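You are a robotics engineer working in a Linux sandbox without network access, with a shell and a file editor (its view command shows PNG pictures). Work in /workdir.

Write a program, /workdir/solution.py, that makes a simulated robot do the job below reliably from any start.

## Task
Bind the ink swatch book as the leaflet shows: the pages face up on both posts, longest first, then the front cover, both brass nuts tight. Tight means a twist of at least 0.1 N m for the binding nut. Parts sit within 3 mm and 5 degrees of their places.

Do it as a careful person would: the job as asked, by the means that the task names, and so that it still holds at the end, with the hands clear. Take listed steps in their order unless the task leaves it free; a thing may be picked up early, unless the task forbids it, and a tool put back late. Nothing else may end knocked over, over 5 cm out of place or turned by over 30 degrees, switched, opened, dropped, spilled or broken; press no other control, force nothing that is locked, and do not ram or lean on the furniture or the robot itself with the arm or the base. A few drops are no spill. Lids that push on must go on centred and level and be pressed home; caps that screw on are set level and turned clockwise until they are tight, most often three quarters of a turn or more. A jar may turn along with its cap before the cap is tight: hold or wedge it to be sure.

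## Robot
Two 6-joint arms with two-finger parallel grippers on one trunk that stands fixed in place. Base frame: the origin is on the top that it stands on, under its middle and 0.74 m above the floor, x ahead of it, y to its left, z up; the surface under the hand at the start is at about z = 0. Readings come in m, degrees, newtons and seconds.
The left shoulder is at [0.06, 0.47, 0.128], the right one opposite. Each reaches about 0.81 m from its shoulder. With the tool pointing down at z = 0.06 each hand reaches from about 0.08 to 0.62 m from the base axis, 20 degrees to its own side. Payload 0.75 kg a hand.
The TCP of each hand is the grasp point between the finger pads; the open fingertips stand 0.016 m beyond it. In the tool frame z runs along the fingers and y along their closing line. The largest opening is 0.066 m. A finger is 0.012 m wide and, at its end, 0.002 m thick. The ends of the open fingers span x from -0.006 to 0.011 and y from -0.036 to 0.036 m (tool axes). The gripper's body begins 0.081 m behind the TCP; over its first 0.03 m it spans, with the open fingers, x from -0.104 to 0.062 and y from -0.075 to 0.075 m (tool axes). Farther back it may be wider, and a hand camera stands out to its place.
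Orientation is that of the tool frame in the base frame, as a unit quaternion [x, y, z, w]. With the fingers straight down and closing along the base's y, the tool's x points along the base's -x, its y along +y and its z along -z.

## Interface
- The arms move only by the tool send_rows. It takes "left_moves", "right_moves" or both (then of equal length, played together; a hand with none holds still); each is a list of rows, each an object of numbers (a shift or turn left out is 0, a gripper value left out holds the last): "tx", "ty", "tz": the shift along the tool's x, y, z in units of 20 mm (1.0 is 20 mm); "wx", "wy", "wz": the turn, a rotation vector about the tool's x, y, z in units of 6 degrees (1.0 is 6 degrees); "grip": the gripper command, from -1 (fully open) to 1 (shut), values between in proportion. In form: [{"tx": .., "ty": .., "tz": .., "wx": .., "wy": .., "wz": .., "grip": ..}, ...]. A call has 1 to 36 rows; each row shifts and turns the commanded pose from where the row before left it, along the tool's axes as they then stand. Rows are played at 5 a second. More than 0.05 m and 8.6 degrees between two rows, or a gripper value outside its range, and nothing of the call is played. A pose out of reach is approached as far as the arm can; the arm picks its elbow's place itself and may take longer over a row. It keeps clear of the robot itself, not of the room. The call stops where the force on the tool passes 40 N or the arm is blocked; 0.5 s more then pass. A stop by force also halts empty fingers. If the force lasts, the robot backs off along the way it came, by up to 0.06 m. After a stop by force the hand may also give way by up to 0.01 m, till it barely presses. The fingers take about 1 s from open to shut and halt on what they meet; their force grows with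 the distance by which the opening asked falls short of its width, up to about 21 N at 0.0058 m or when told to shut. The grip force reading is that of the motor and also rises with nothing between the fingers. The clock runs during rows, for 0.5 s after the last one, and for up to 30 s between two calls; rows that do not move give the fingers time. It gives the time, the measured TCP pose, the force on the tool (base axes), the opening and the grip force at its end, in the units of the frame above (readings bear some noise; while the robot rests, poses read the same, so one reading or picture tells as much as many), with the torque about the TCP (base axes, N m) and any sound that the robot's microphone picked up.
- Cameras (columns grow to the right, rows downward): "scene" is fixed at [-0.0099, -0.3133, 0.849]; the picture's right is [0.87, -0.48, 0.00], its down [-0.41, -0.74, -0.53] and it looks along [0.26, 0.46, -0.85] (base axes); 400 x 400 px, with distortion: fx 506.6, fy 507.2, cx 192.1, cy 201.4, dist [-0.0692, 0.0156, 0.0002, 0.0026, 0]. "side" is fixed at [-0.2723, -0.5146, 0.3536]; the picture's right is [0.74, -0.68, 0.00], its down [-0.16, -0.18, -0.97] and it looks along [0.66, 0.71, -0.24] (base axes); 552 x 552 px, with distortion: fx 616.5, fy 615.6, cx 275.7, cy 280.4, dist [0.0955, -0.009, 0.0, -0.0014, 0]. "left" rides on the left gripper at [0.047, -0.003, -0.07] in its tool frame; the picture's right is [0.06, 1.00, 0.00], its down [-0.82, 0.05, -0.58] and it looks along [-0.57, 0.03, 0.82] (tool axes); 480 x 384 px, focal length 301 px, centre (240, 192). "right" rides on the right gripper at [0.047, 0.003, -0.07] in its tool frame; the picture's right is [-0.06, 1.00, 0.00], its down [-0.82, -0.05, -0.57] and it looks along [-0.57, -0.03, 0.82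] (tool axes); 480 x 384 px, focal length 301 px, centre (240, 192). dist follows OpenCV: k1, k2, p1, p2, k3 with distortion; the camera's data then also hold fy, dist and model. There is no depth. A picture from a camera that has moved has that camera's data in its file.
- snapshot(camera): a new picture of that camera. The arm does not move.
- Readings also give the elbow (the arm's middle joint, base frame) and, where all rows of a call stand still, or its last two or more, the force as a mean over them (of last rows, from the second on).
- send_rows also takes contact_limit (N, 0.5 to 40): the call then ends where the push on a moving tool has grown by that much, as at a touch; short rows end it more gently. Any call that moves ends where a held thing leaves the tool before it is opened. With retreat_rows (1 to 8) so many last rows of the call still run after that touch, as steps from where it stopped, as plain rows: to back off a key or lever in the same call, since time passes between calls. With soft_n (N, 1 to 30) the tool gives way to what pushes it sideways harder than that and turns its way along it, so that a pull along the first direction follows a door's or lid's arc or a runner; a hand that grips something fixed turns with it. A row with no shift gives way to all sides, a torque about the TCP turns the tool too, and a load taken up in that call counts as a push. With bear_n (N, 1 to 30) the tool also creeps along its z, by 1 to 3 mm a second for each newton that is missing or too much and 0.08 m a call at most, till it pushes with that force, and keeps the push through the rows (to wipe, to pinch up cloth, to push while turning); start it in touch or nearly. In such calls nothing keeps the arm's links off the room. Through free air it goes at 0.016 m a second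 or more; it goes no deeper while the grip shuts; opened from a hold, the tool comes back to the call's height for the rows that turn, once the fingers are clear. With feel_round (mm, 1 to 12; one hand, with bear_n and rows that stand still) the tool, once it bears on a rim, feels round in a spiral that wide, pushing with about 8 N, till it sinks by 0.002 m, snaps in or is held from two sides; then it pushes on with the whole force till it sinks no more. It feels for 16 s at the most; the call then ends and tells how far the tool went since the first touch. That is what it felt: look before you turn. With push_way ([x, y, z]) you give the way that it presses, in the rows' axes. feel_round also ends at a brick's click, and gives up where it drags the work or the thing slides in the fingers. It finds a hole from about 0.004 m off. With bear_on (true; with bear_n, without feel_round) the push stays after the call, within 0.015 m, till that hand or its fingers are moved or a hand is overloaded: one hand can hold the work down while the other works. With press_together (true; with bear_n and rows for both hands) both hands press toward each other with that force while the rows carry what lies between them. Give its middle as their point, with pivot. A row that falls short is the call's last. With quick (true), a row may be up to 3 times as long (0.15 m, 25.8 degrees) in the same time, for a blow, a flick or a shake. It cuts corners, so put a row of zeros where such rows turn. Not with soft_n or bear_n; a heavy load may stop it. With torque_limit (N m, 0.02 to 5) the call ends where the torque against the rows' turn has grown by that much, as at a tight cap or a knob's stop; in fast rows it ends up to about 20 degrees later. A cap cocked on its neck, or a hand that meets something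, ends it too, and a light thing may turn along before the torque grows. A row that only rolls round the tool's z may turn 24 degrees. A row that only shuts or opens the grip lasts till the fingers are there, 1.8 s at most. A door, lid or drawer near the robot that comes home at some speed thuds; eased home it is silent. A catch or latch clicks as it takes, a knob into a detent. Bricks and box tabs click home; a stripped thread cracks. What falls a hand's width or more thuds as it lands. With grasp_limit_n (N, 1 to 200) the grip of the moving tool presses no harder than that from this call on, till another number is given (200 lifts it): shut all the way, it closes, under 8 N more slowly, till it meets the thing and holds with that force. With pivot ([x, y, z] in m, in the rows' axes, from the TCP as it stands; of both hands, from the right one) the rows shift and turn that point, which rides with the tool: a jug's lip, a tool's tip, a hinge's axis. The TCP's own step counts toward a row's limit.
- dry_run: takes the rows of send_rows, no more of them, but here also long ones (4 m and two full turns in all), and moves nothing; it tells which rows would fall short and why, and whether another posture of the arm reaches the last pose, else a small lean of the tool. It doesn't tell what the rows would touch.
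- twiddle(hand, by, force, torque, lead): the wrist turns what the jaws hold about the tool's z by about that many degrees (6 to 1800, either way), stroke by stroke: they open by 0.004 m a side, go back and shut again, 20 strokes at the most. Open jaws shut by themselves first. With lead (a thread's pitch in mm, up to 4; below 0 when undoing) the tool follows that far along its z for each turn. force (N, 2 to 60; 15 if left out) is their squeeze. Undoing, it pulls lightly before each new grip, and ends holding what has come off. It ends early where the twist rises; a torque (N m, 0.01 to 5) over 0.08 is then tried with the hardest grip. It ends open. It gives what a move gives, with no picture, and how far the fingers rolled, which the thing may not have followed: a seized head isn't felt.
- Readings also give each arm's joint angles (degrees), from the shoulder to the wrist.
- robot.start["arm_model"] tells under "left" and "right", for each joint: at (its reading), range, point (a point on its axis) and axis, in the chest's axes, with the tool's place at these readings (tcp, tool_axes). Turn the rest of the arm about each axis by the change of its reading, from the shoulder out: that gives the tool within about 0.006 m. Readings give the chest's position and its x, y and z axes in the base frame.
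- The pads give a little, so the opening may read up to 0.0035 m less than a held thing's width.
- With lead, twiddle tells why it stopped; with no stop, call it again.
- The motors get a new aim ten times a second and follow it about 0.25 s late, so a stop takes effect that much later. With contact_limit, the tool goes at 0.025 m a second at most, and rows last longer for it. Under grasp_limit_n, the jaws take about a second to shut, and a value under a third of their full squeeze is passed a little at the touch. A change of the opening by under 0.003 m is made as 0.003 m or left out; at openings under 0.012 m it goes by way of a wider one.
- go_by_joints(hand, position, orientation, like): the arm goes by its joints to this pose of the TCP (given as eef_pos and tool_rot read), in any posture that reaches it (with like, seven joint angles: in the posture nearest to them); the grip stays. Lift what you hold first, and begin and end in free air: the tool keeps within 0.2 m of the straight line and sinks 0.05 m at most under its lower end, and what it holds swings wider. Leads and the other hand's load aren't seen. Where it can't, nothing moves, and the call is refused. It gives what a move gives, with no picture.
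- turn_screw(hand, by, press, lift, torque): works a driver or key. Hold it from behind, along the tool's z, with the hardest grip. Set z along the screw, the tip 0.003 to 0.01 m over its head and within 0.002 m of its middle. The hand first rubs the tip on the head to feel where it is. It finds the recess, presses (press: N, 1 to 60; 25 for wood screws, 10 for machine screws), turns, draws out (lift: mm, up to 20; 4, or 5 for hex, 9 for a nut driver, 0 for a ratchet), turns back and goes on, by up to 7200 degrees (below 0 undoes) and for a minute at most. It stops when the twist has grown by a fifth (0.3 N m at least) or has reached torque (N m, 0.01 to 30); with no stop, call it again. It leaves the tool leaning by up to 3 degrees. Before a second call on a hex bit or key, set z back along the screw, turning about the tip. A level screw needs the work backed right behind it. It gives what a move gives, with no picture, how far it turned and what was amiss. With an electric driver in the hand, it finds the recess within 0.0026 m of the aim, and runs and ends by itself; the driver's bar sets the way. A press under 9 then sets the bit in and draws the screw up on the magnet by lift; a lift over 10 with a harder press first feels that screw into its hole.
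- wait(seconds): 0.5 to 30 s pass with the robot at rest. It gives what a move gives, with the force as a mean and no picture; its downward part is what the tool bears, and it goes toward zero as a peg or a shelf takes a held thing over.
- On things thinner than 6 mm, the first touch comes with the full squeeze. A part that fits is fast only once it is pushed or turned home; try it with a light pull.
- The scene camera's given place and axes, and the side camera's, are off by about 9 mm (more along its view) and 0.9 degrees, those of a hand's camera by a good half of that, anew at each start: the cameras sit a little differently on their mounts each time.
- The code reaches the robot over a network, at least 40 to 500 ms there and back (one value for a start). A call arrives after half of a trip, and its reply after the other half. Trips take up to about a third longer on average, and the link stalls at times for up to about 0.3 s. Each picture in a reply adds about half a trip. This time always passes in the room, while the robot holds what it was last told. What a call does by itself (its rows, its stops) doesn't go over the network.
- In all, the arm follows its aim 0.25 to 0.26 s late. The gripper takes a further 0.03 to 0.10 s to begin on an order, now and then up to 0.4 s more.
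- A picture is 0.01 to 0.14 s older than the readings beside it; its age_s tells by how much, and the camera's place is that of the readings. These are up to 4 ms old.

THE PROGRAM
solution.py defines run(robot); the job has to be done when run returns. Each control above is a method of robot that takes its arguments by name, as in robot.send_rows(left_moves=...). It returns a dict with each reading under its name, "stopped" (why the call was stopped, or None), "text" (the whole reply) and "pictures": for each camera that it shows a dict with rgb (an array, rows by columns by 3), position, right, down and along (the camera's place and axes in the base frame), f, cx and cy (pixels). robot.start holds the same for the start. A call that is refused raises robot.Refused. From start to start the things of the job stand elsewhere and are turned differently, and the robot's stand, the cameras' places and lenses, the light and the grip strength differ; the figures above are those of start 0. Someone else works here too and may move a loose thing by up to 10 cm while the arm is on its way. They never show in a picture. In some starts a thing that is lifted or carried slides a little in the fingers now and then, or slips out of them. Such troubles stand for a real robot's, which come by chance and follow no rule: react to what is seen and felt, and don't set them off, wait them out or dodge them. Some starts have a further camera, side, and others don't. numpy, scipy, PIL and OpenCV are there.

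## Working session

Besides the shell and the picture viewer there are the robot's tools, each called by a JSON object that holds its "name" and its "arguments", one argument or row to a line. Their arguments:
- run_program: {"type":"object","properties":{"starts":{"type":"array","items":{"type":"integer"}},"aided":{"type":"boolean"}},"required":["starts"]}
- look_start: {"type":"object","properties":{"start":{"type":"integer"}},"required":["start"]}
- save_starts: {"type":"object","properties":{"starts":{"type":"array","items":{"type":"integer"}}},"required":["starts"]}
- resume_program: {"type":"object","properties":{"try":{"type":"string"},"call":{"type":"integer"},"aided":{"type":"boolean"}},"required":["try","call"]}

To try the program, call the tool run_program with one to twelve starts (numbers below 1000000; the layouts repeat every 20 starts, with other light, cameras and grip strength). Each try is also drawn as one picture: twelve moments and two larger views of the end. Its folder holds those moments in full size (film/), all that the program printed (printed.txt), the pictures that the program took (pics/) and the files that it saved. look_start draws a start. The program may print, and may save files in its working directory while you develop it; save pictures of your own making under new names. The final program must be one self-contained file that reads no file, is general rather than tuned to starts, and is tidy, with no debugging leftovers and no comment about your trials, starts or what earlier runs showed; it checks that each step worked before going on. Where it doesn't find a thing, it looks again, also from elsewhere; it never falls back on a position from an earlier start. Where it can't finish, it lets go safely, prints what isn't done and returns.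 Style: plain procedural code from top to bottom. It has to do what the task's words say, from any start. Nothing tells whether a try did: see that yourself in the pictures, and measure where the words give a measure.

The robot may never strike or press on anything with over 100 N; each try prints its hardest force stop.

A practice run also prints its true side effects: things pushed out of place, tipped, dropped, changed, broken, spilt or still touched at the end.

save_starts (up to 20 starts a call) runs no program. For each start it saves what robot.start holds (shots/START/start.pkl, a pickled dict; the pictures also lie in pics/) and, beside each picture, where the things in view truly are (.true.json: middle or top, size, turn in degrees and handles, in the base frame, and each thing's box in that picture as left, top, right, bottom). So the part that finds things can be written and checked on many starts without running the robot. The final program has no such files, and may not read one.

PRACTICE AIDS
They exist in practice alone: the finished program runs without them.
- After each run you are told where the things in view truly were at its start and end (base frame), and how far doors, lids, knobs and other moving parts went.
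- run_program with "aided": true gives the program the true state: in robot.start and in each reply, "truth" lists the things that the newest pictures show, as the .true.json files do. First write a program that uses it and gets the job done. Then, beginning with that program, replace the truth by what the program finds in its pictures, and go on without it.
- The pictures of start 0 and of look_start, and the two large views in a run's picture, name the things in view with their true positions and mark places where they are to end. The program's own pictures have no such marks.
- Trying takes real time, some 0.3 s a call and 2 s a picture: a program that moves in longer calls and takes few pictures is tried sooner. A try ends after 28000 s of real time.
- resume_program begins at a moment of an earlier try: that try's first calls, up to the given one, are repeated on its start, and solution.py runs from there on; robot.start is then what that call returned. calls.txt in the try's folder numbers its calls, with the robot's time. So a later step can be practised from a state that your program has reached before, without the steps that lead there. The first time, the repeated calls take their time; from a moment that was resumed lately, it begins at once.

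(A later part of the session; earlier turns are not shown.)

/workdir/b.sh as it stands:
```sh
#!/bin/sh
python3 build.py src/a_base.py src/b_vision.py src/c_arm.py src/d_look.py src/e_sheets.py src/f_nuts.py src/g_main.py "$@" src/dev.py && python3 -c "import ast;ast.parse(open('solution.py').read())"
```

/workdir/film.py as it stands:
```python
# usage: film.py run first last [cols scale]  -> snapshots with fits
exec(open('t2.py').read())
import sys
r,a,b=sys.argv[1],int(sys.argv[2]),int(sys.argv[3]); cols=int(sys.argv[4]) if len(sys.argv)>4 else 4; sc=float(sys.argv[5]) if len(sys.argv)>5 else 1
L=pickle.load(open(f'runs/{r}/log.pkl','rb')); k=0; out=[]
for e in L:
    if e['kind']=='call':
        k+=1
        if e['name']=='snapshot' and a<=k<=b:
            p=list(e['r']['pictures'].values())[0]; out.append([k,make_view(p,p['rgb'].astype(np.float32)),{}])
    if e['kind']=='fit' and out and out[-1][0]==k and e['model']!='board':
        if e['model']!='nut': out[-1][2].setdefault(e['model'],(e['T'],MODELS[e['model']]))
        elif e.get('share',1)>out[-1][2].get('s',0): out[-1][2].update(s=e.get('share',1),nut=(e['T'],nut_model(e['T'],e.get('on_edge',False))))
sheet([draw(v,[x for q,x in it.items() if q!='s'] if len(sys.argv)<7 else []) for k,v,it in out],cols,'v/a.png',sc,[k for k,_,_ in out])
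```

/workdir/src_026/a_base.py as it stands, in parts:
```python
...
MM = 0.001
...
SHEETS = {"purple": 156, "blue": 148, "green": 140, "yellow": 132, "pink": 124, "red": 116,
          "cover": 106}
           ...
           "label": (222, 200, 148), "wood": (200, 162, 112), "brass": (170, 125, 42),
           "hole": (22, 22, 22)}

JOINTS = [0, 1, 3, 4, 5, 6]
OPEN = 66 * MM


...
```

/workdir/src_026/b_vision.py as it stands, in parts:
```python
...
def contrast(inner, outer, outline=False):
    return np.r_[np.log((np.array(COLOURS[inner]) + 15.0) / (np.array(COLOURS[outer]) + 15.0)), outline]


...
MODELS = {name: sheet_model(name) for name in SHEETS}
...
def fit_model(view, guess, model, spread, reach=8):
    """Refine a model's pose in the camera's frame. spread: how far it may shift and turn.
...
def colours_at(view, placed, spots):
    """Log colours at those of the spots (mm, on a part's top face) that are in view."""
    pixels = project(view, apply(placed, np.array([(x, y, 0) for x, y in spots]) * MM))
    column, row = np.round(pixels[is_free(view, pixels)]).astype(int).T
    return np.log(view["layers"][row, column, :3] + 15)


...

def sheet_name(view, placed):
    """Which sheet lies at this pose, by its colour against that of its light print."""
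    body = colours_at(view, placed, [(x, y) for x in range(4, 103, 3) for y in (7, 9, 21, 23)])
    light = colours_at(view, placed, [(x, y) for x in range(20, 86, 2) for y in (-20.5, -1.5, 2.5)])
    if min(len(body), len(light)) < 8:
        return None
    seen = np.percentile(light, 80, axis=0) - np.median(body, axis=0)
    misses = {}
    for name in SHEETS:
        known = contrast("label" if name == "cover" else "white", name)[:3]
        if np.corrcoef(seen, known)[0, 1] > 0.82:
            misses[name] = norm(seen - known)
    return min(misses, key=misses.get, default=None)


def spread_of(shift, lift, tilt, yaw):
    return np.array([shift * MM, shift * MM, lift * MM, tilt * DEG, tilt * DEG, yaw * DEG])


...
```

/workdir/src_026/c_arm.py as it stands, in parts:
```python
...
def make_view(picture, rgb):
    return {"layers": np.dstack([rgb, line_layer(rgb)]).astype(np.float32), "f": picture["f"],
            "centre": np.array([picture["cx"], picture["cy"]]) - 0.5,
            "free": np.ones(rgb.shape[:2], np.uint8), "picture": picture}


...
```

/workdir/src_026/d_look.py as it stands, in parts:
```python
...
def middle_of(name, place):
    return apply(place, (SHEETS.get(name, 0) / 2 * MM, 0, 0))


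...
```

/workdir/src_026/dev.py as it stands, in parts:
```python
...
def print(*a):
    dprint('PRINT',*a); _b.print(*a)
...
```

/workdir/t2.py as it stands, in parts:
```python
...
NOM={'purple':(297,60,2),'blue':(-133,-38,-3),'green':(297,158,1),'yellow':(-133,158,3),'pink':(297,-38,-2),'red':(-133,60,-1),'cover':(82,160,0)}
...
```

```bash
cd /workdir && f(){ awk -F'[][]' -v a=$2 -v b=$3 '$2>=a && $2<=b' runs/029_start$1/dev.txt | cut -c1-140; echo; }; f 106 128 138 | head -40; f 108 499 505;  cat t2.py; python3 film.py 029_start106 74 88 5 0.75; cp v/a.png v/b.png; python3 film.py 029_start107 312 318 4 0.9; python3 -c "
from PIL import Image
a=Image.open('v/b.png');b=Image.open('v/a.png')
c=Image.new('RGB',(max(a.width,b.width),a.height+b.height));c.paste(a,(0,0));c.paste(b,(0,a.height));c.save('v/a.png')"
```

```text
[129]     see blue 57 0.97 14 15 [-0.23  0.01 -0.1  -0.09 -0.08 -0.  ]
[129]     grid 38 0.97 [-0.08  0.28 -0.15 -0.06  0.07  0.02]
[129]   holes [ 0.13  0.51 23.36  0.13  0.32 23.22] rel 11.0 [0.0, -1.4, 2.6]
[131]     see blue 57 0.97 13 15 [-0.01  0.01  0.01 -0.   -0.   -0.01]
[131]     grid 31 0.97 [ 0.06 -0.29 -0.12  0.05  0.06  0.04]
[131]   holes [ 0.15  0.39 20.27  0.15  0.32 20.17] rel 11.0 [-0.9, -1.1, 1.7]
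[133]     see blue 57 0.97 14 15 [-0.04 -0.02 -0.2   0.23 -0.17  0.  ]
[133]     grid 33 0.97 [ 0.03  0.15  0.19 -0.06 -0.03  0.  ]
[133]   holes [-0.19  0.25 16.25 -0.19  0.13 16.34] rel 11.2 [1.2, -1.0, 2.0]
[135]     see blue 56 0.95 13 15 [ 0.    0.    0.1  -0.17  0.09  0.01]
[135]     grid 34 0.94 [ 0.11 -0.19  0.03  0.09 -0.02  0.  ]
[135]   holes [ 0.17  0.31 11.87  0.17  0.37 11.88] rel 11.0 [-0.4, -1.4, 4.8]
[137]     see blue 57 0.83 7 15 [ 4.74  0.2   0.97 -0.26  0.02  0.09]
[137]     see blue 57 0.83 7 15 [ 4.74  0.2   0.97 -0.26  0.02  0.09]
[137]     see blue 42 0.61 3 15 [ 4.42  0.5  -3.98 13.47 -0.07  0.1 ]

[499]     see nut 0.96 [ 0.04 -0.01  0.04  0.    0.3   0.  ]
[499]     grid 43 0.74 [-0.3   0.22  0.55 -0.07 -0.16  0.04]
[499]   nut 0 [ 0.16 -0.25 -0.84] [-0.47  0.02  5.44] [0.5, -1.2, 1.0]
[501]     see nut 0.96 [-0.01 -0.04  0.03  0.18 -0.23  0.03]
[501]     grid 42 0.75 [-0.15 -0.29 -0.45  0.12 -0.03  0.02]
[501]   nut 0 [-0.38 -0.45 -3.95] [-0.46  0.06  5.41] [0.7, -1.1, 0.7]
[503]     grid 58 0.7 [-0.05 -0.05 -0.   -0.18  0.13 -0.11]
[503]     see nut 0.88 [-0.13 -0.36  0.32 -0.03 -0.28 -0.02]

exec(''.join(l for n in ['a_base','b_vision','c_arm','d_look','e_sheets','f_nuts'] for l in open(f'src/{n}.py') if not l.strip().startswith("dlog('view'")))
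from dv import *
import time,glob
np.set_printoptions(precision=2,suppress=True,linewidth=190)
U6=np.repeat([MM,DEG],3)
import os
def dprint(*a):
    if os.environ.get('V'): print(*a)
def dlog(*a,**k): pass
NOM={'purple':(297,60,2),'blue':(-133,-38,-3),'green':(297,158,1),'yellow':(-133,158,3),'pink':(297,-38,-2),'red':(-133,60,-1),'cover':(82,160,0)}
def nominal(n):
    u,v,y=NOM[n]; return yawed((u*MM,v*MM,12*MM),y*DEG)@pose((-SHEETS[n]/2*MM,0,0))
def lookouts(pat='runs/013_start*'):
    for r in sorted(glob.glob(pat)):
        for e in pickle.load(open(r+'/log.pkl','rb')):
            if e['kind']=='lookout':
                p=e['view']['picture']; v=make_view(p,p['rgb'].astype(np.float32)); v['free']=e['view']['free']
                yield r,e,v
def draw(view,items,s=1):
    im=np.ascontiguousarray(view['layers'][...,:3].astype(np.uint8)); im=cv2.resize(im,None,fx=s,fy=s,interpolation=cv2.INTER_CUBIC)
    for placed,model in items:
        seen,mid,ac,off,m=edge_profiles(view,placed,model,3)
        for k in range(len(seen)):
            ok=m[k].max()>.2 and abs(off[m[k].argmax()])<=.8
            d=ac[k][::-1]*[-1,1]*2
            cv2.line(im,tuple(np.int32((mid[k]-d+.5)*s)),tuple(np.int32((mid[k]+d+.5)*s)),(0,255,0) if ok else (255,0,0))
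    return im
def fits(run):
    L=pickle.load(open(f'runs/{run}/log.pkl','rb')); k=0; gap={'left':.066,'right':.066}; st=L[0]['r']; v=None
    s0=pickle.load(open('shots/0/start.pkl','rb')); seat={h:inv(read_pose(q,h))@camera_of(q['pictures'][h]) for h in gap for q in [st if h in st['pictures'] else s0]}
    for e in L:
        if e['kind']=='call':
            k+=1
            if e['name']=='snapshot':
                h=e['args']['camera']; rr=e['r']
                class R:
                    def snapshot(s,camera): return rr
                v=take_view(dict(robot=R(),hand=h,gap=gap[h],errors=np.zeros(22),seat=seat[h])); done=set()
            else:
                for hh in gap: gap[hh]=e['r'][hh+'_finger_gap']
        if e['kind']=='fit' and e['model'] not in done:
            done.add(e['model']); yield k,v,e['model'],e['T'],gap[h]
def views(run):
    L=pickle.load(open(f'runs/{run}/log.pkl','rb')); k=0; out={}
    import os
    C=pickle.load(open(f'runs/{run}/cams.pkl','rb')) if os.path.exists(f'runs/{run}/cams.pkl') else {}
    for e in L:
        if e['kind']=='call':
            k+=1; last=e
        if e['kind']=='view': C[k]=e
        if k in C and k not in out and (e['kind']=='view' or e['kind']=='call'):
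            p=list(last['r']['pictures'].values())[0]; out[k]=(p,C[k])
    return out
def load_view(item):
    p,c=item; v=make_view(p,p['rgb'].astype(np.float32)); v['free']=c['free']; return v,{'camera':c['camera']}
def camera_at(arm): return arm['camera']
```

View /workdir/v/a.png

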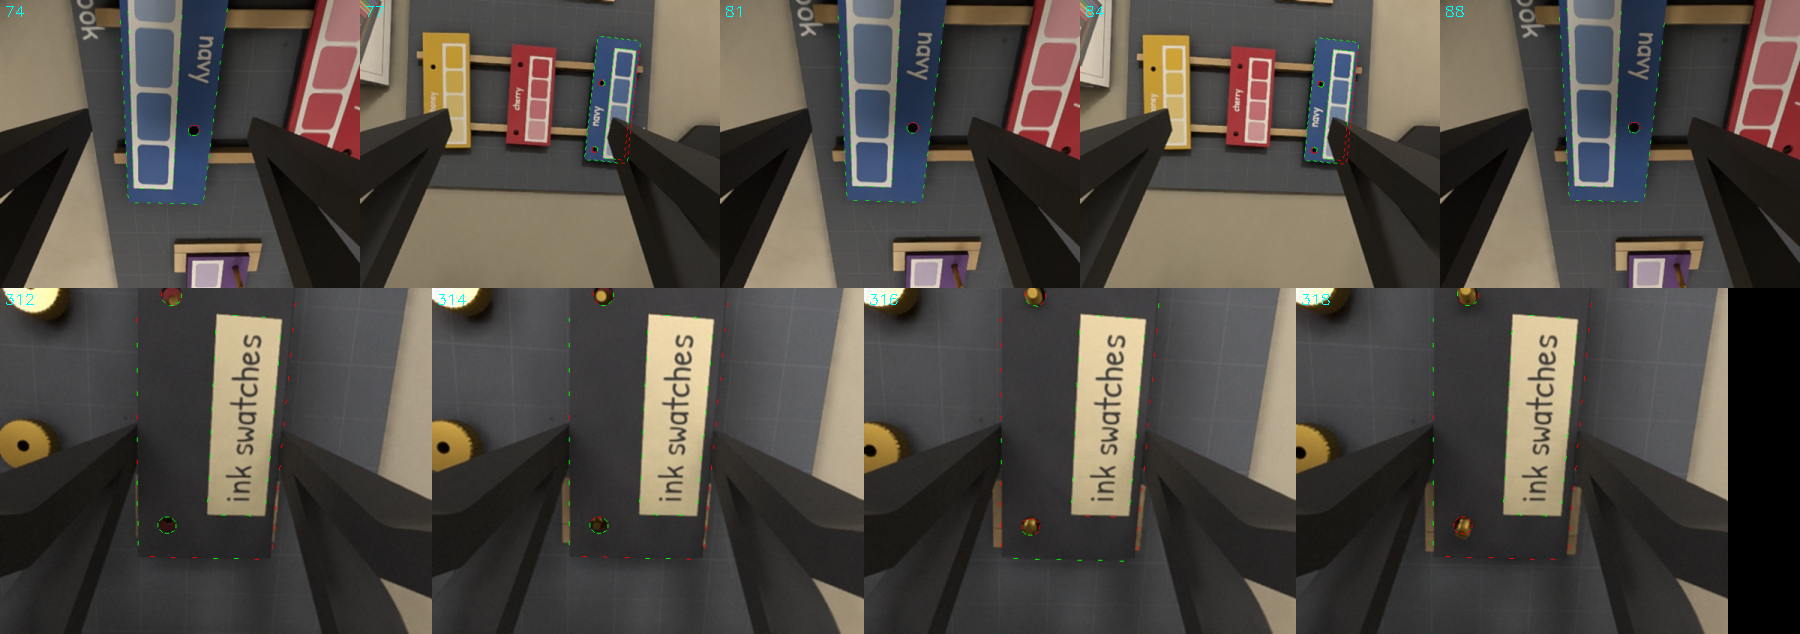

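```bash
cd /workdir && cat > c50.py <<'EOF'
exec(open('t2.py').read())
# colour vectors for good fits
from multiprocessing import Pool
def job(r):
    L=pickle.load(open(r+'/log.pkl','rb')); k=0; out=[]; v=None; done=set()
    for e in L:
        if e['kind']=='call':
            k+=1; last=e
        if e['kind']=='view':
            p=list(last['r']['pictures'].values())[0]; v=make_view(p,p['rgb'].astype(np.float32)); v['free']=e['free']; done=set(); cam=e['camera']
        if e['kind']=='fit' and e['model'] in SHEETS and v is not None and e['model'] not in done:
            n=e['model']; T=e['T']
            pl,pieces,m=fit_model(v,T,MODELS[n],spread_of(1,1,1,1),3)
            cw=m[abs(pieces[:,6])>.5*MM]
            if m.sum()<.35*len(MODELS[n]) or m.mean()<.75 or cw.mean()<.6: continue
            mid=middle_of(n,cam@T); u,w,_=NOM[n]
            at_home=norm(mid[:2]/MM-(u,w))<12
            if not at_home and tool_gap(last) : pass
            done.add(n)
            g=lambda s: colours_at(v,T,s)
            d=dict(r=r,k=k,n=n,home=at_home,mid=mid,dist=T[2,3],
              body=g([(x,y) for x in range(4,103,3) for y in (7,9,21,23)]),
              near=g([(x,y) for x in range(20,86,2) for y in (6.5,-24)]),
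              light=g([(x,y) for x in range(20,86,2) for y in (-20.5,-1.5,2.5)]),name=sheet_name(v,T))
            out.append(d)
    return out
def tool_gap(e): return 0
if __name__=='__main__':
    rs=sorted(glob.glob('runs/029_start*')+glob.glob('runs/025_start*')+glob.glob('runs/024_start*'))
    D=sum(Pool(os.cpu_count()).map(job,rs),[])
    pickle.dump(D,open('col.pkl','wb'))
    import collections
    print(len(D),collections.Counter((d['n'],d['name'],d['home']) for d in D if d['n']!=d['name']))
EOF
nproc; time python3 c50.py
```

```text
2
3449 Counter({('blue', 'purple', np.False_): 47, ('red', 'purple', np.False_): 32, ('yellow', 'purple', np.False_): 31, ('blue', 'green', np.False_): 24, ('yellow', 'green', np.False_): 21, ('yellow', 'red', np.False_): 17, ('pink', 'purple', np.False_): 13, ('blue', 'cover', np.False_): 13, ('red', 'pink', np.False_): 9, ('green', 'yellow', np.False_): 3, ('blue', 'cover', np.True_): 3, ('yellow', 'pink', np.False_): 2, ('blue', 'pink', np.False_): 1, ('blue', 'red', np.False_): 1})
real	0m46.509s
user	1m22.767s
sys	0m3.952s
```

```bash
cd /workdir && cat > c51.py <<'EOF'
exec(open('t2.py').read())
D=pickle.load(open('col.pkl','rb'))
B=np.array([[1,1,1],[1,0,-1],[-.5,1,-.5]])/np.array([[3],[1],[1]])
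for n in SHEETS:
    known=contrast("label" if n=="cover" else "white",n)[:3]
    S=[d for d in D if (d['name'] if not(d['name']=='cover' and d['n']=='blue') else 'blue')==n]
    for key in ('body','near'):
        v=np.array([B@(np.percentile(d['light'],80,axis=0)-np.median(d[key],axis=0)) for d in S if len(d[key])>8])
        print(n,key,len(v),'known',B@known,'min',v.min(0),'med',np.median(v,0),'max',v.max(0))
EOF
python3 c51.py
```

```text
purple body 633 known [0.61 0.25 0.62] min [0.47 0.01 0.31] med [0.87 0.21 0.37] max [1.26 0.29 0.42]
purple near 633 known [0.61 0.25 0.62] min [ 0.46 -0.    0.32] med [0.79 0.2  0.37] max [0.98 0.29 0.42]
blue body 514 known [0.88 0.98 0.02] min [0.71 0.66 0.02] med [0.86 0.73 0.07] max [1.17 0.8  0.1 ]
blue near 514 known [0.88 0.98 0.02] min [0.78 0.64 0.03] med [0.88 0.73 0.07] max [1.09 0.83 0.1 ]
green body 565 known [ 0.89  0.24 -0.62] min [ 0.73 -0.03 -0.45] med [ 0.96  0.15 -0.39] max [ 1.2   0.24 -0.35]
green near 565 known [ 0.89  0.24 -0.62] min [ 0.65 -0.07 -0.46] med [ 0.88  0.14 -0.39] max [ 1.06  0.22 -0.34]
yellow body 461 known [ 0.68 -1.31 -0.4 ] min [ 0.5  -1.07 -0.34] med [ 0.58 -0.97 -0.3 ] max [ 0.85 -0.88 -0.26]
yellow near 461 known [ 0.68 -1.31 -0.4 ] min [ 0.48 -1.08 -0.34] med [ 0.55 -0.98 -0.3 ] max [ 0.67 -0.81 -0.23]
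pink body 428 known [ 0.18 -0.23  0.26] min [ 0.09 -0.43  0.08] med [ 0.39 -0.23  0.27] max [ 0.67 -0.12  0.31]
pink near 428 known [ 0.18 -0.23  0.26] min [ 0.08 -0.46  0.08] med [ 0.35 -0.23  0.28] max [ 0.65 -0.11  0.31]
red body 440 known [ 1.02 -1.01  0.69] min [ 0.82 -0.91  0.47] med [ 0.9  -0.78  0.52] max [ 1.1  -0.68  0.56]
red near 440 known [ 1.02 -1.01  0.69] min [ 0.79 -0.9   0.41] med [ 0.87 -0.8   0.53] max [ 1.03 -0.71  0.56]
cover body 408 known [1.13 0.4  0.12] min [0.98 0.22 0.07] med [1.09 0.3  0.09] max [1.25 0.35 0.12]
cover near 408 known [1.13 0.4  0.12] min [1.   0.19 0.06] med [1.06 0.3  0.09] max [1.11 0.34 0.12]
```

```bash
cd /workdir && python3 - <<'EOF'
p='src/b_vision.py'; s=open(p).read()
old=s[s.index('def sheet_name'):s.index('def spread_of')]
new='''def sheet_name(view, placed):
    """Which sheet lies at this pose, by its hue against that of its light print; or None."""
    body = colours_at(view, placed, [(x, y) for x in range(4, 103, 3) for y in (7, 9, 21, 23)])
    light = colours_at(view, placed, [(x, y) for x in range(20, 86, 2) for y in (-20.5, -1.5, 2.5)])
    if min(len(body), len(light)) < 8:
        return None
    seen = np.percentile(light, 80, axis=0) - np.median(body, axis=0)
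    misses = {name: np.std(seen - 0.75 * contrast("label" if name == "cover" else "white", name)[:3])
              for name in SHEETS}
    name = min(misses, key=misses.get)
    return name if misses[name] < 0.15 and (seen.mean() > 0.3 or name == "pink") else None


'''
open(p,'w').write(s.replace(old,new))
EOF
cat > c52.py <<'EOF'
exec(open('t2.py').read())
import collections
D=pickle.load(open('col.pkl','rb')); C=collections.Counter(); W=collections.defaultdict(list)
for d in D:
    seen=np.percentile(d['light'],80,axis=0)-np.median(d['body'],axis=0)
    m={n:np.std(seen-.75*contrast("label" if n=="cover" else "white",n)[:3]) for n in SHEETS}
    n=min(m,key=m.get); W[n].append((m[n],sorted(m.values())[1]-m[n])); C[d['name'],n]+=1
print(C)
for n in W: print(n,np.max(W[n],0)[0].round(3),np.min(W[n],0)[1].round(3))
EOF
python3 c52.py
```

```text
Counter({('purple', 'purple'): 633, ('green', 'green'): 565, ('blue', 'blue'): 498, ('yellow', 'yellow'): 461, ('red', 'red'): 440, ('pink', 'pink'): 428, ('cover', 'cover'): 408, ('cover', 'blue'): 16})
purple 0.087 0.022
green 0.087 0.161
pink 0.115 0.057
cover 0.037 0.125
blue 0.043 0.108
yellow 0.047 0.313
red 0.061 0.214
```

```bash
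cd /workdir && cat > c52.py <<'EOF'
exec(open('t2.py').read())
import collections
D=pickle.load(open('col.pkl','rb'))
S=collections.defaultdict(list)
for d in D:
    S[d['name'] if not(d['name']=='cover' and d['n']=='blue') else 'blue'].append(np.percentile(d['light'],80,axis=0)-np.median(d['body'],axis=0))
T={n:np.round((np.percentile(v,2,axis=0)+np.percentile(v,98,axis=0))/2,2) for n,v in S.items()}
T={n:np.round(np.median(v,axis=0),2) for n,v in S.items()}
print(T)
for w in (0.5,0.6,0.7,0.8,1):
  print(w,end=' ')
  for n,v in S.items():
    v=np.array(v); dist=lambda k:norm((v-T[k])-w*(v-T[k]).mean(1,keepdims=True),axis=1)
    own=dist(n); oth=np.min([dist(k) for k in T if k!=n],axis=0)
    print(n,own.max().round(2),(oth-own).min().round(2),end=' | ')
  print()
EOF
python3 c52.py
```

```text
{'purple': array([0.85, 1.13, 0.64], dtype=float32), 'green': array([1.17, 0.71, 1.02], dtype=float32), 'pink': array([0.19, 0.58, 0.42], dtype=float32), 'cover': array([1.21, 1.15, 0.92], dtype=float32), 'blue': array([1.2 , 0.91, 0.47], dtype=float32), 'yellow': array([0.2 , 0.39, 1.17], dtype=float32), 'red': array([0.34, 1.24, 1.12], dtype=float32)}
0.5 purple 0.38 -0.17 | green 0.22 0.2 | pink 0.32 0.11 | cover 0.14 0.17 | blue 0.27 0.04 | yellow 0.23 0.45 | red 0.19 0.48 | 
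0.6 purple 0.31 -0.11 | green 0.19 0.24 | pink 0.27 0.15 | cover 0.11 0.19 | blue 0.22 0.09 | yellow 0.18 0.48 | red 0.15 0.45 | 
0.7 purple 0.25 -0.05 | green 0.16 0.27 | pink 0.23 0.18 | cover 0.08 0.19 | blue 0.16 0.14 | yellow 0.14 0.51 | red 0.12 0.39 | 
0.8 purple 0.19 0.0 | green 0.14 0.3 | pink 0.2 0.21 | cover 0.06 0.17 | blue 0.11 0.2 | yellow 0.1 0.53 | red 0.1 0.34 | 
1 purple 0.14 0.05 | green 0.14 0.31 | pink 0.17 0.12 | cover 0.06 0.16 | blue 0.06 0.22 | yellow 0.07 0.56 | red 0.09 0.29 | 
```

```bash
cd /workdir && python3 - <<'EOF'
p='src/b_vision.py'; s=open(p).read()
old=s[s.index('    misses = {name: np.std(seen'):s.index('def spread_of')]
new='''    misses = {name: norm(seen - known - 0.9 * np.mean(seen - known)) for name, known in PRINT_CONTRASTS.items()}
    return min(misses, key=misses.get) if min(misses.values()) < 0.3 else None


'''
s=s.replace(old,new).replace('by its hue against that of its light print; or None."""','by its colour against that of its light print; or None.\n\n    A shadow changes all three colours alike, so such a change counts for little.\n    """')
open(p,'w').write(s)
p='src/a_base.py'; s=open(p).read()
s=s.replace('''           "hole": (22, 22, 22)}
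''','''           "hole": (22, 22, 22)}
PRINT_CONTRASTS = {"purple": (0.85, 1.13, 0.64), "blue": (1.20, 0.91, 0.47), "green": (1.17, 0.71, 1.02),
                   "yellow": (0.20, 0.39, 1.17), "pink": (0.19, 0.58, 0.42), "red": (0.34, 1.24, 1.12),
                   "cover": (1.21, 1.15, 0.92)}
''')
open(p,'w').write(s)
EOF
python3 c50.py; python3 - <<'EOF'
import re,glob
# cover tracking quality per start
for r in sorted(glob.glob('runs/029_start*')+glob.glob('runs/025_start*')):
    L=open(r+'/dev.txt').read().split('\n'); out={}
    for i,l in enumerate(L):
        if ' holes ' in l and 'see' in L[i-2]:
            w=L[i-2].split(); out.setdefault(w[2],[]).append((float(w[4]),int(w[5])/int(w[6])))
    print(r[5:],' '.join(f'{n[:3]} {min(a for a,b in v):.2f}/{min(b for a,b in v):.2f}' for n,v in out.items()))
EOF
```

```text
3449 Counter({('blue', 'purple', np.False_): 47, ('red', 'purple', np.False_): 32, ('yellow', 'purple', np.False_): 31, ('blue', 'green', np.False_): 24, ('yellow', 'green', np.False_): 21, ('yellow', 'red', np.False_): 17, ('pink', 'purple', np.False_): 13, ('red', 'pink', np.False_): 9, ('green', 'yellow', np.False_): 3, ('yellow', 'pink', np.False_): 2, ('blue', 'pink', np.False_): 1, ('blue', 'red', np.False_): 1})
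025_start12 pur 0.89/0.73 blu 0.89/0.62 gre 0.89/0.67 yel 0.88/0.71 pin 0.87/0.81 red 0.85/0.81 cov 0.87/0.79
025_start14 pur 0.56/0.24 blu 0.93/0.80 gre 0.87/0.60 yel 0.86/0.62 pin 0.82/0.89 red 0.76/0.72 cov 0.81/0.79
025_start16 pur 0.85/0.62 blu 0.93/0.73 gre 0.90/0.67 yel 0.88/0.67 pin 0.83/0.81 red 0.77/0.78 cov 0.81/0.56
025_start17 pur 0.93/0.81 blu 0.90/0.60 gre 0.85/0.60 yel 0.90/0.76 pin 0.87/0.86 red 0.89/0.88 cov 0.85/0.71
025_start18 pur 0.87/0.71 blu 0.89/0.67 gre 0.91/0.80 yel 0.95/0.89 pin 0.81/0.73 red 0.82/0.80 cov 0.80/0.64
025_start19 pur 0.87/0.63 blu 0.90/0.67 gre 0.89/0.73 yel 0.84/0.67 pin 0.81/0.83 red 0.79/0.71 cov 0.74/0.50
025_start2 pur 0.88/0.67 blu 0.89/0.67 gre 0.90/0.73 yel 0.89/0.81 pin 0.83/0.83 red 0.86/0.83 cov 0.78/0.62
025_start8 pur 0.92/0.76 blu 0.93/0.80 gre 0.85/0.53 yel 0.93/0.81 pin 0.81/0.81 red 0.76/0.71 cov 0.71/0.78
029_start100 pur 0.90/0.76 blu 0.93/0.73 gre 0.85/0.71 yel 0.91/0.76 pin 0.81/0.89 red 0.79/0.88 cov 0.80/0.62
029_start101 pur 0.82/0.57 blu 0.91/0.67 gre 0.75/0.60 yel 0.87/0.67 pin 0.87/0.85 red 0.79/0.78 cov 0.71/0.56
029_start102 pur 0.92/0.73 blu 0.88/0.71 gre 0.89/0.60 yel 0.84/0.67 pin 0.84/0.71 red 0.80/0.89 cov 0.24/0.29
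029_start103 pur 0.89/0.71 blu 0.89/0.71 gre 0.72/0.52 yel 0.84/0.62 pin 0.81/0.81 red 0.83/0.83 cov 0.75/0.81
029_start104 pur 0.85/0.60 blu 0.91/0.76 gre 0.86/0.60 yel 0.89/0.67 pin 0.86/0.81 red 0.84/0.74 cov 0.85/0.91
029_start105 pur 0.93/0.80 blu 0.83/0.52 gre 0.95/0.80 yel 0.84/0.62 pin 0.96/0.87 red 0.79/0.75 cov 0.70/0.63
029_start106 pur 0.88/0.60 blu 0.88/0.60 gre 0.88/0.67 yel 0.82/0.67 pin 0.88/0.81 red 0.85/0.72 cov 0.84/0.71
029_start107 pur 0.87/0.67 blu 0.90/0.71 gre 0.80/0.53 yel 0.85/0.62 pin 0.92/0.80 red 0.82/0.67 cov 0.65/0.68
029_start108 pur 0.84/0.53 blu 0.89/0.60 gre 0.88/0.60 yel 0.90/0.75 pin 0.80/0.81 red 0.78/0.67 cov 0.76/0.50
029_start109 pur 0.85/0.62 blu 0.91/0.73 gre 0.91/0.73 yel 0.85/0.67 pin 0.82/0.78 red 0.79/0.78 cov 0.71/0.62
029_start110 pur 0.88/0.63 blu 0.87/0.71 gre 0.89/0.67 yel 0.86/0.67 pin 0.92/0.81 red 0.89/0.78 cov 0.71/0.62
029_start111 pur 0.81/0.62 blu 0.85/0.60 gre 0.89/0.67 yel 0.83/0.67 pin 0.80/0.76 red 0.64/0.61 cov 0.68/0.56
```

```bash
cd /workdir && grep -B6 -A8 "score" runs/029_start102/dev.txt | awk -F'[][]' '$2>=310 && $2<=330' | cut -c1-130; python3 - <<'EOF'
import re,glob
import numpy as np
for r in sorted(glob.glob('runs/029_start*')+glob.glob('runs/025_start*')+glob.glob('runs/024_start*')):
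    L=open(r+'/dev.txt').read().split('\n')
    for i,l in enumerate(L):
        if ' holes ' in l and 'see' in L[i-2]:
            d=np.array(re.findall(r'\[([^\]]*)\]',L[i-2])[1].split(),float)
            if np.hypot(d[0],d[1])>1.3: print(r[5:],L[i-2][:90],'|',l[:70])
EOF
```

```text
[311]     see cover 34 0.74 11 15 [ 1.24  0.24  0.75  0.01 -0.4   0.11]
[311]     grid 15 0.88 [-0.44  0.1   1.05 -0.02 -0.21 -0.11]
[322]     grid 11 0.79 [-0.05  0.19 -0.01  0.07  0.02  0.08]
[322]   holes [ 0.72  0.91 35.02  0.72  1.11 35.36] rel 27.2 [-0.2, -1.7, 2.4]
[324]     see cover 34 0.74 10 15 [-0.03 -0.03 -0.05  0.46 -0.17  0.04]
[324]     grid 17 0.85 [ 0.03 -0.04 -0.23  0.05  0.05 -0.08]
[324]   holes [ 0.2   0.43 31.25  0.2   0.22 31.56] rel 27.3 [0.1, -0.4, 1.9]
[326]     see cover 27 0.59 4 14 [-0.29 -0.09 -0.26  1.42 -0.66  0.14]
[326]    score 0.39
[326]     see cover 35 0.78 12 15 [ 2.29  2.97  1.62  0.1   1.38 -3.03]
[326]     see cover 10 0.2 4 16 [-0.05 -0.77  1.37 13.67  1.88 -0.32]
[326]     see cover 11 0.24 4 14 [  1.1    0.52  -3.87 -14.45  -2.84  -0.45]
[326]     grid 20 0.91 [-0.25  0.18  0.14  0.03  0.05  0.11]
[326]   holes [-0.06  0.03 29.18 -0.08 -0.15 27.31] rel 27.8 [0.7, 1.6, 3.9]
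[328]     see cover 43 0.78 11 16 [-0.17  0.12 -0.52 -0.88 -1.18 -0.03]
[328]     see cover 43 0.78 11 16 [-0.17  0.12 -0.52 -0.88 -1.18 -0.03]
[328]     see cover 32 0.58 4 16 [-1.64 -0.11 -1.92 14.67 -0.31  0.02]
024_start1 [187]     see green 47 0.84 8 15 [ 3.02 -0.04  3.25 -0.09  2.3   0.04] | [187]   holes [ 2.62  0.76 28.73  2.54  0.81 25.22] rel 19.2 [1.5, 0.2
024_start1 [189]     see green 54 0.98 14 15 [-2.97 -0.04  1.49  0.14  1.12  0.02] | [189]   holes [-1.26  0.27 40.82 -1.29  0.58 38.85] rel 19.0 [-4.3, -9
025_start14 [69]     see purple 47 0.7 5 21 [-11.3   -3.2  -10.44  -0.27  -9.45   2.75] | [69]   holes [-0.47  2.25 24.83 -0.69  0.89 30.68] rel 12.3 [-2.4, 6.9
025_start14 [73]     see purple 67 0.94 17 21 [ 0.41 -1.34 -6.41 -5.17 -3.65  0.89] | [73]   holes [ 0.26 -0.93 13.67  0.02  0.8  19.61] rel 7.6 [-2.9, 2.0,
025_start17 [107]     see blue 52 0.9 9 15 [ 2.18  0.03 -0.5  -0.08 -0.4  -0.01] | [107]   holes [ 2.55  0.72 14.42  2.54  0.73 15.03] rel 14.0 [-0.2, -0
025_start17 [157]     see green 47 0.85 9 15 [ 1.47 -0.03 -0.09 -0.06 -0.02  0.02] | [157]   holes [ 1.21 -0.18 26.04  1.21 -0.23 25.62] rel 17.4 [0.4, 1.8
025_start17 [159]     see green 53 0.98 14 15 [-1.36  0.01  0.2   0.11  0.13 -0.01] | [159]   holes [-1.09  0.36 21.68 -1.09  0.28 21.61] rel 17.5 [-3.7, -9
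025_start8 [154]     see green 53 0.85 8 15 [ 1.99  0.02 -0.15 -0.13 -0.12 -0.01] | [154]   holes [ 3.27 -0.01 29.07  3.27  0.   29.59] rel 18.0 [-4.2, -8
025_start8 [156]     see green 58 0.98 14 15 [-2.15 -0.03  0.08  0.03  0.03  0.02] | [156]   holes [-1.72  1.93 46.63 -1.72  1.46 46.24] rel 18.0 [2.0, 3.3
```

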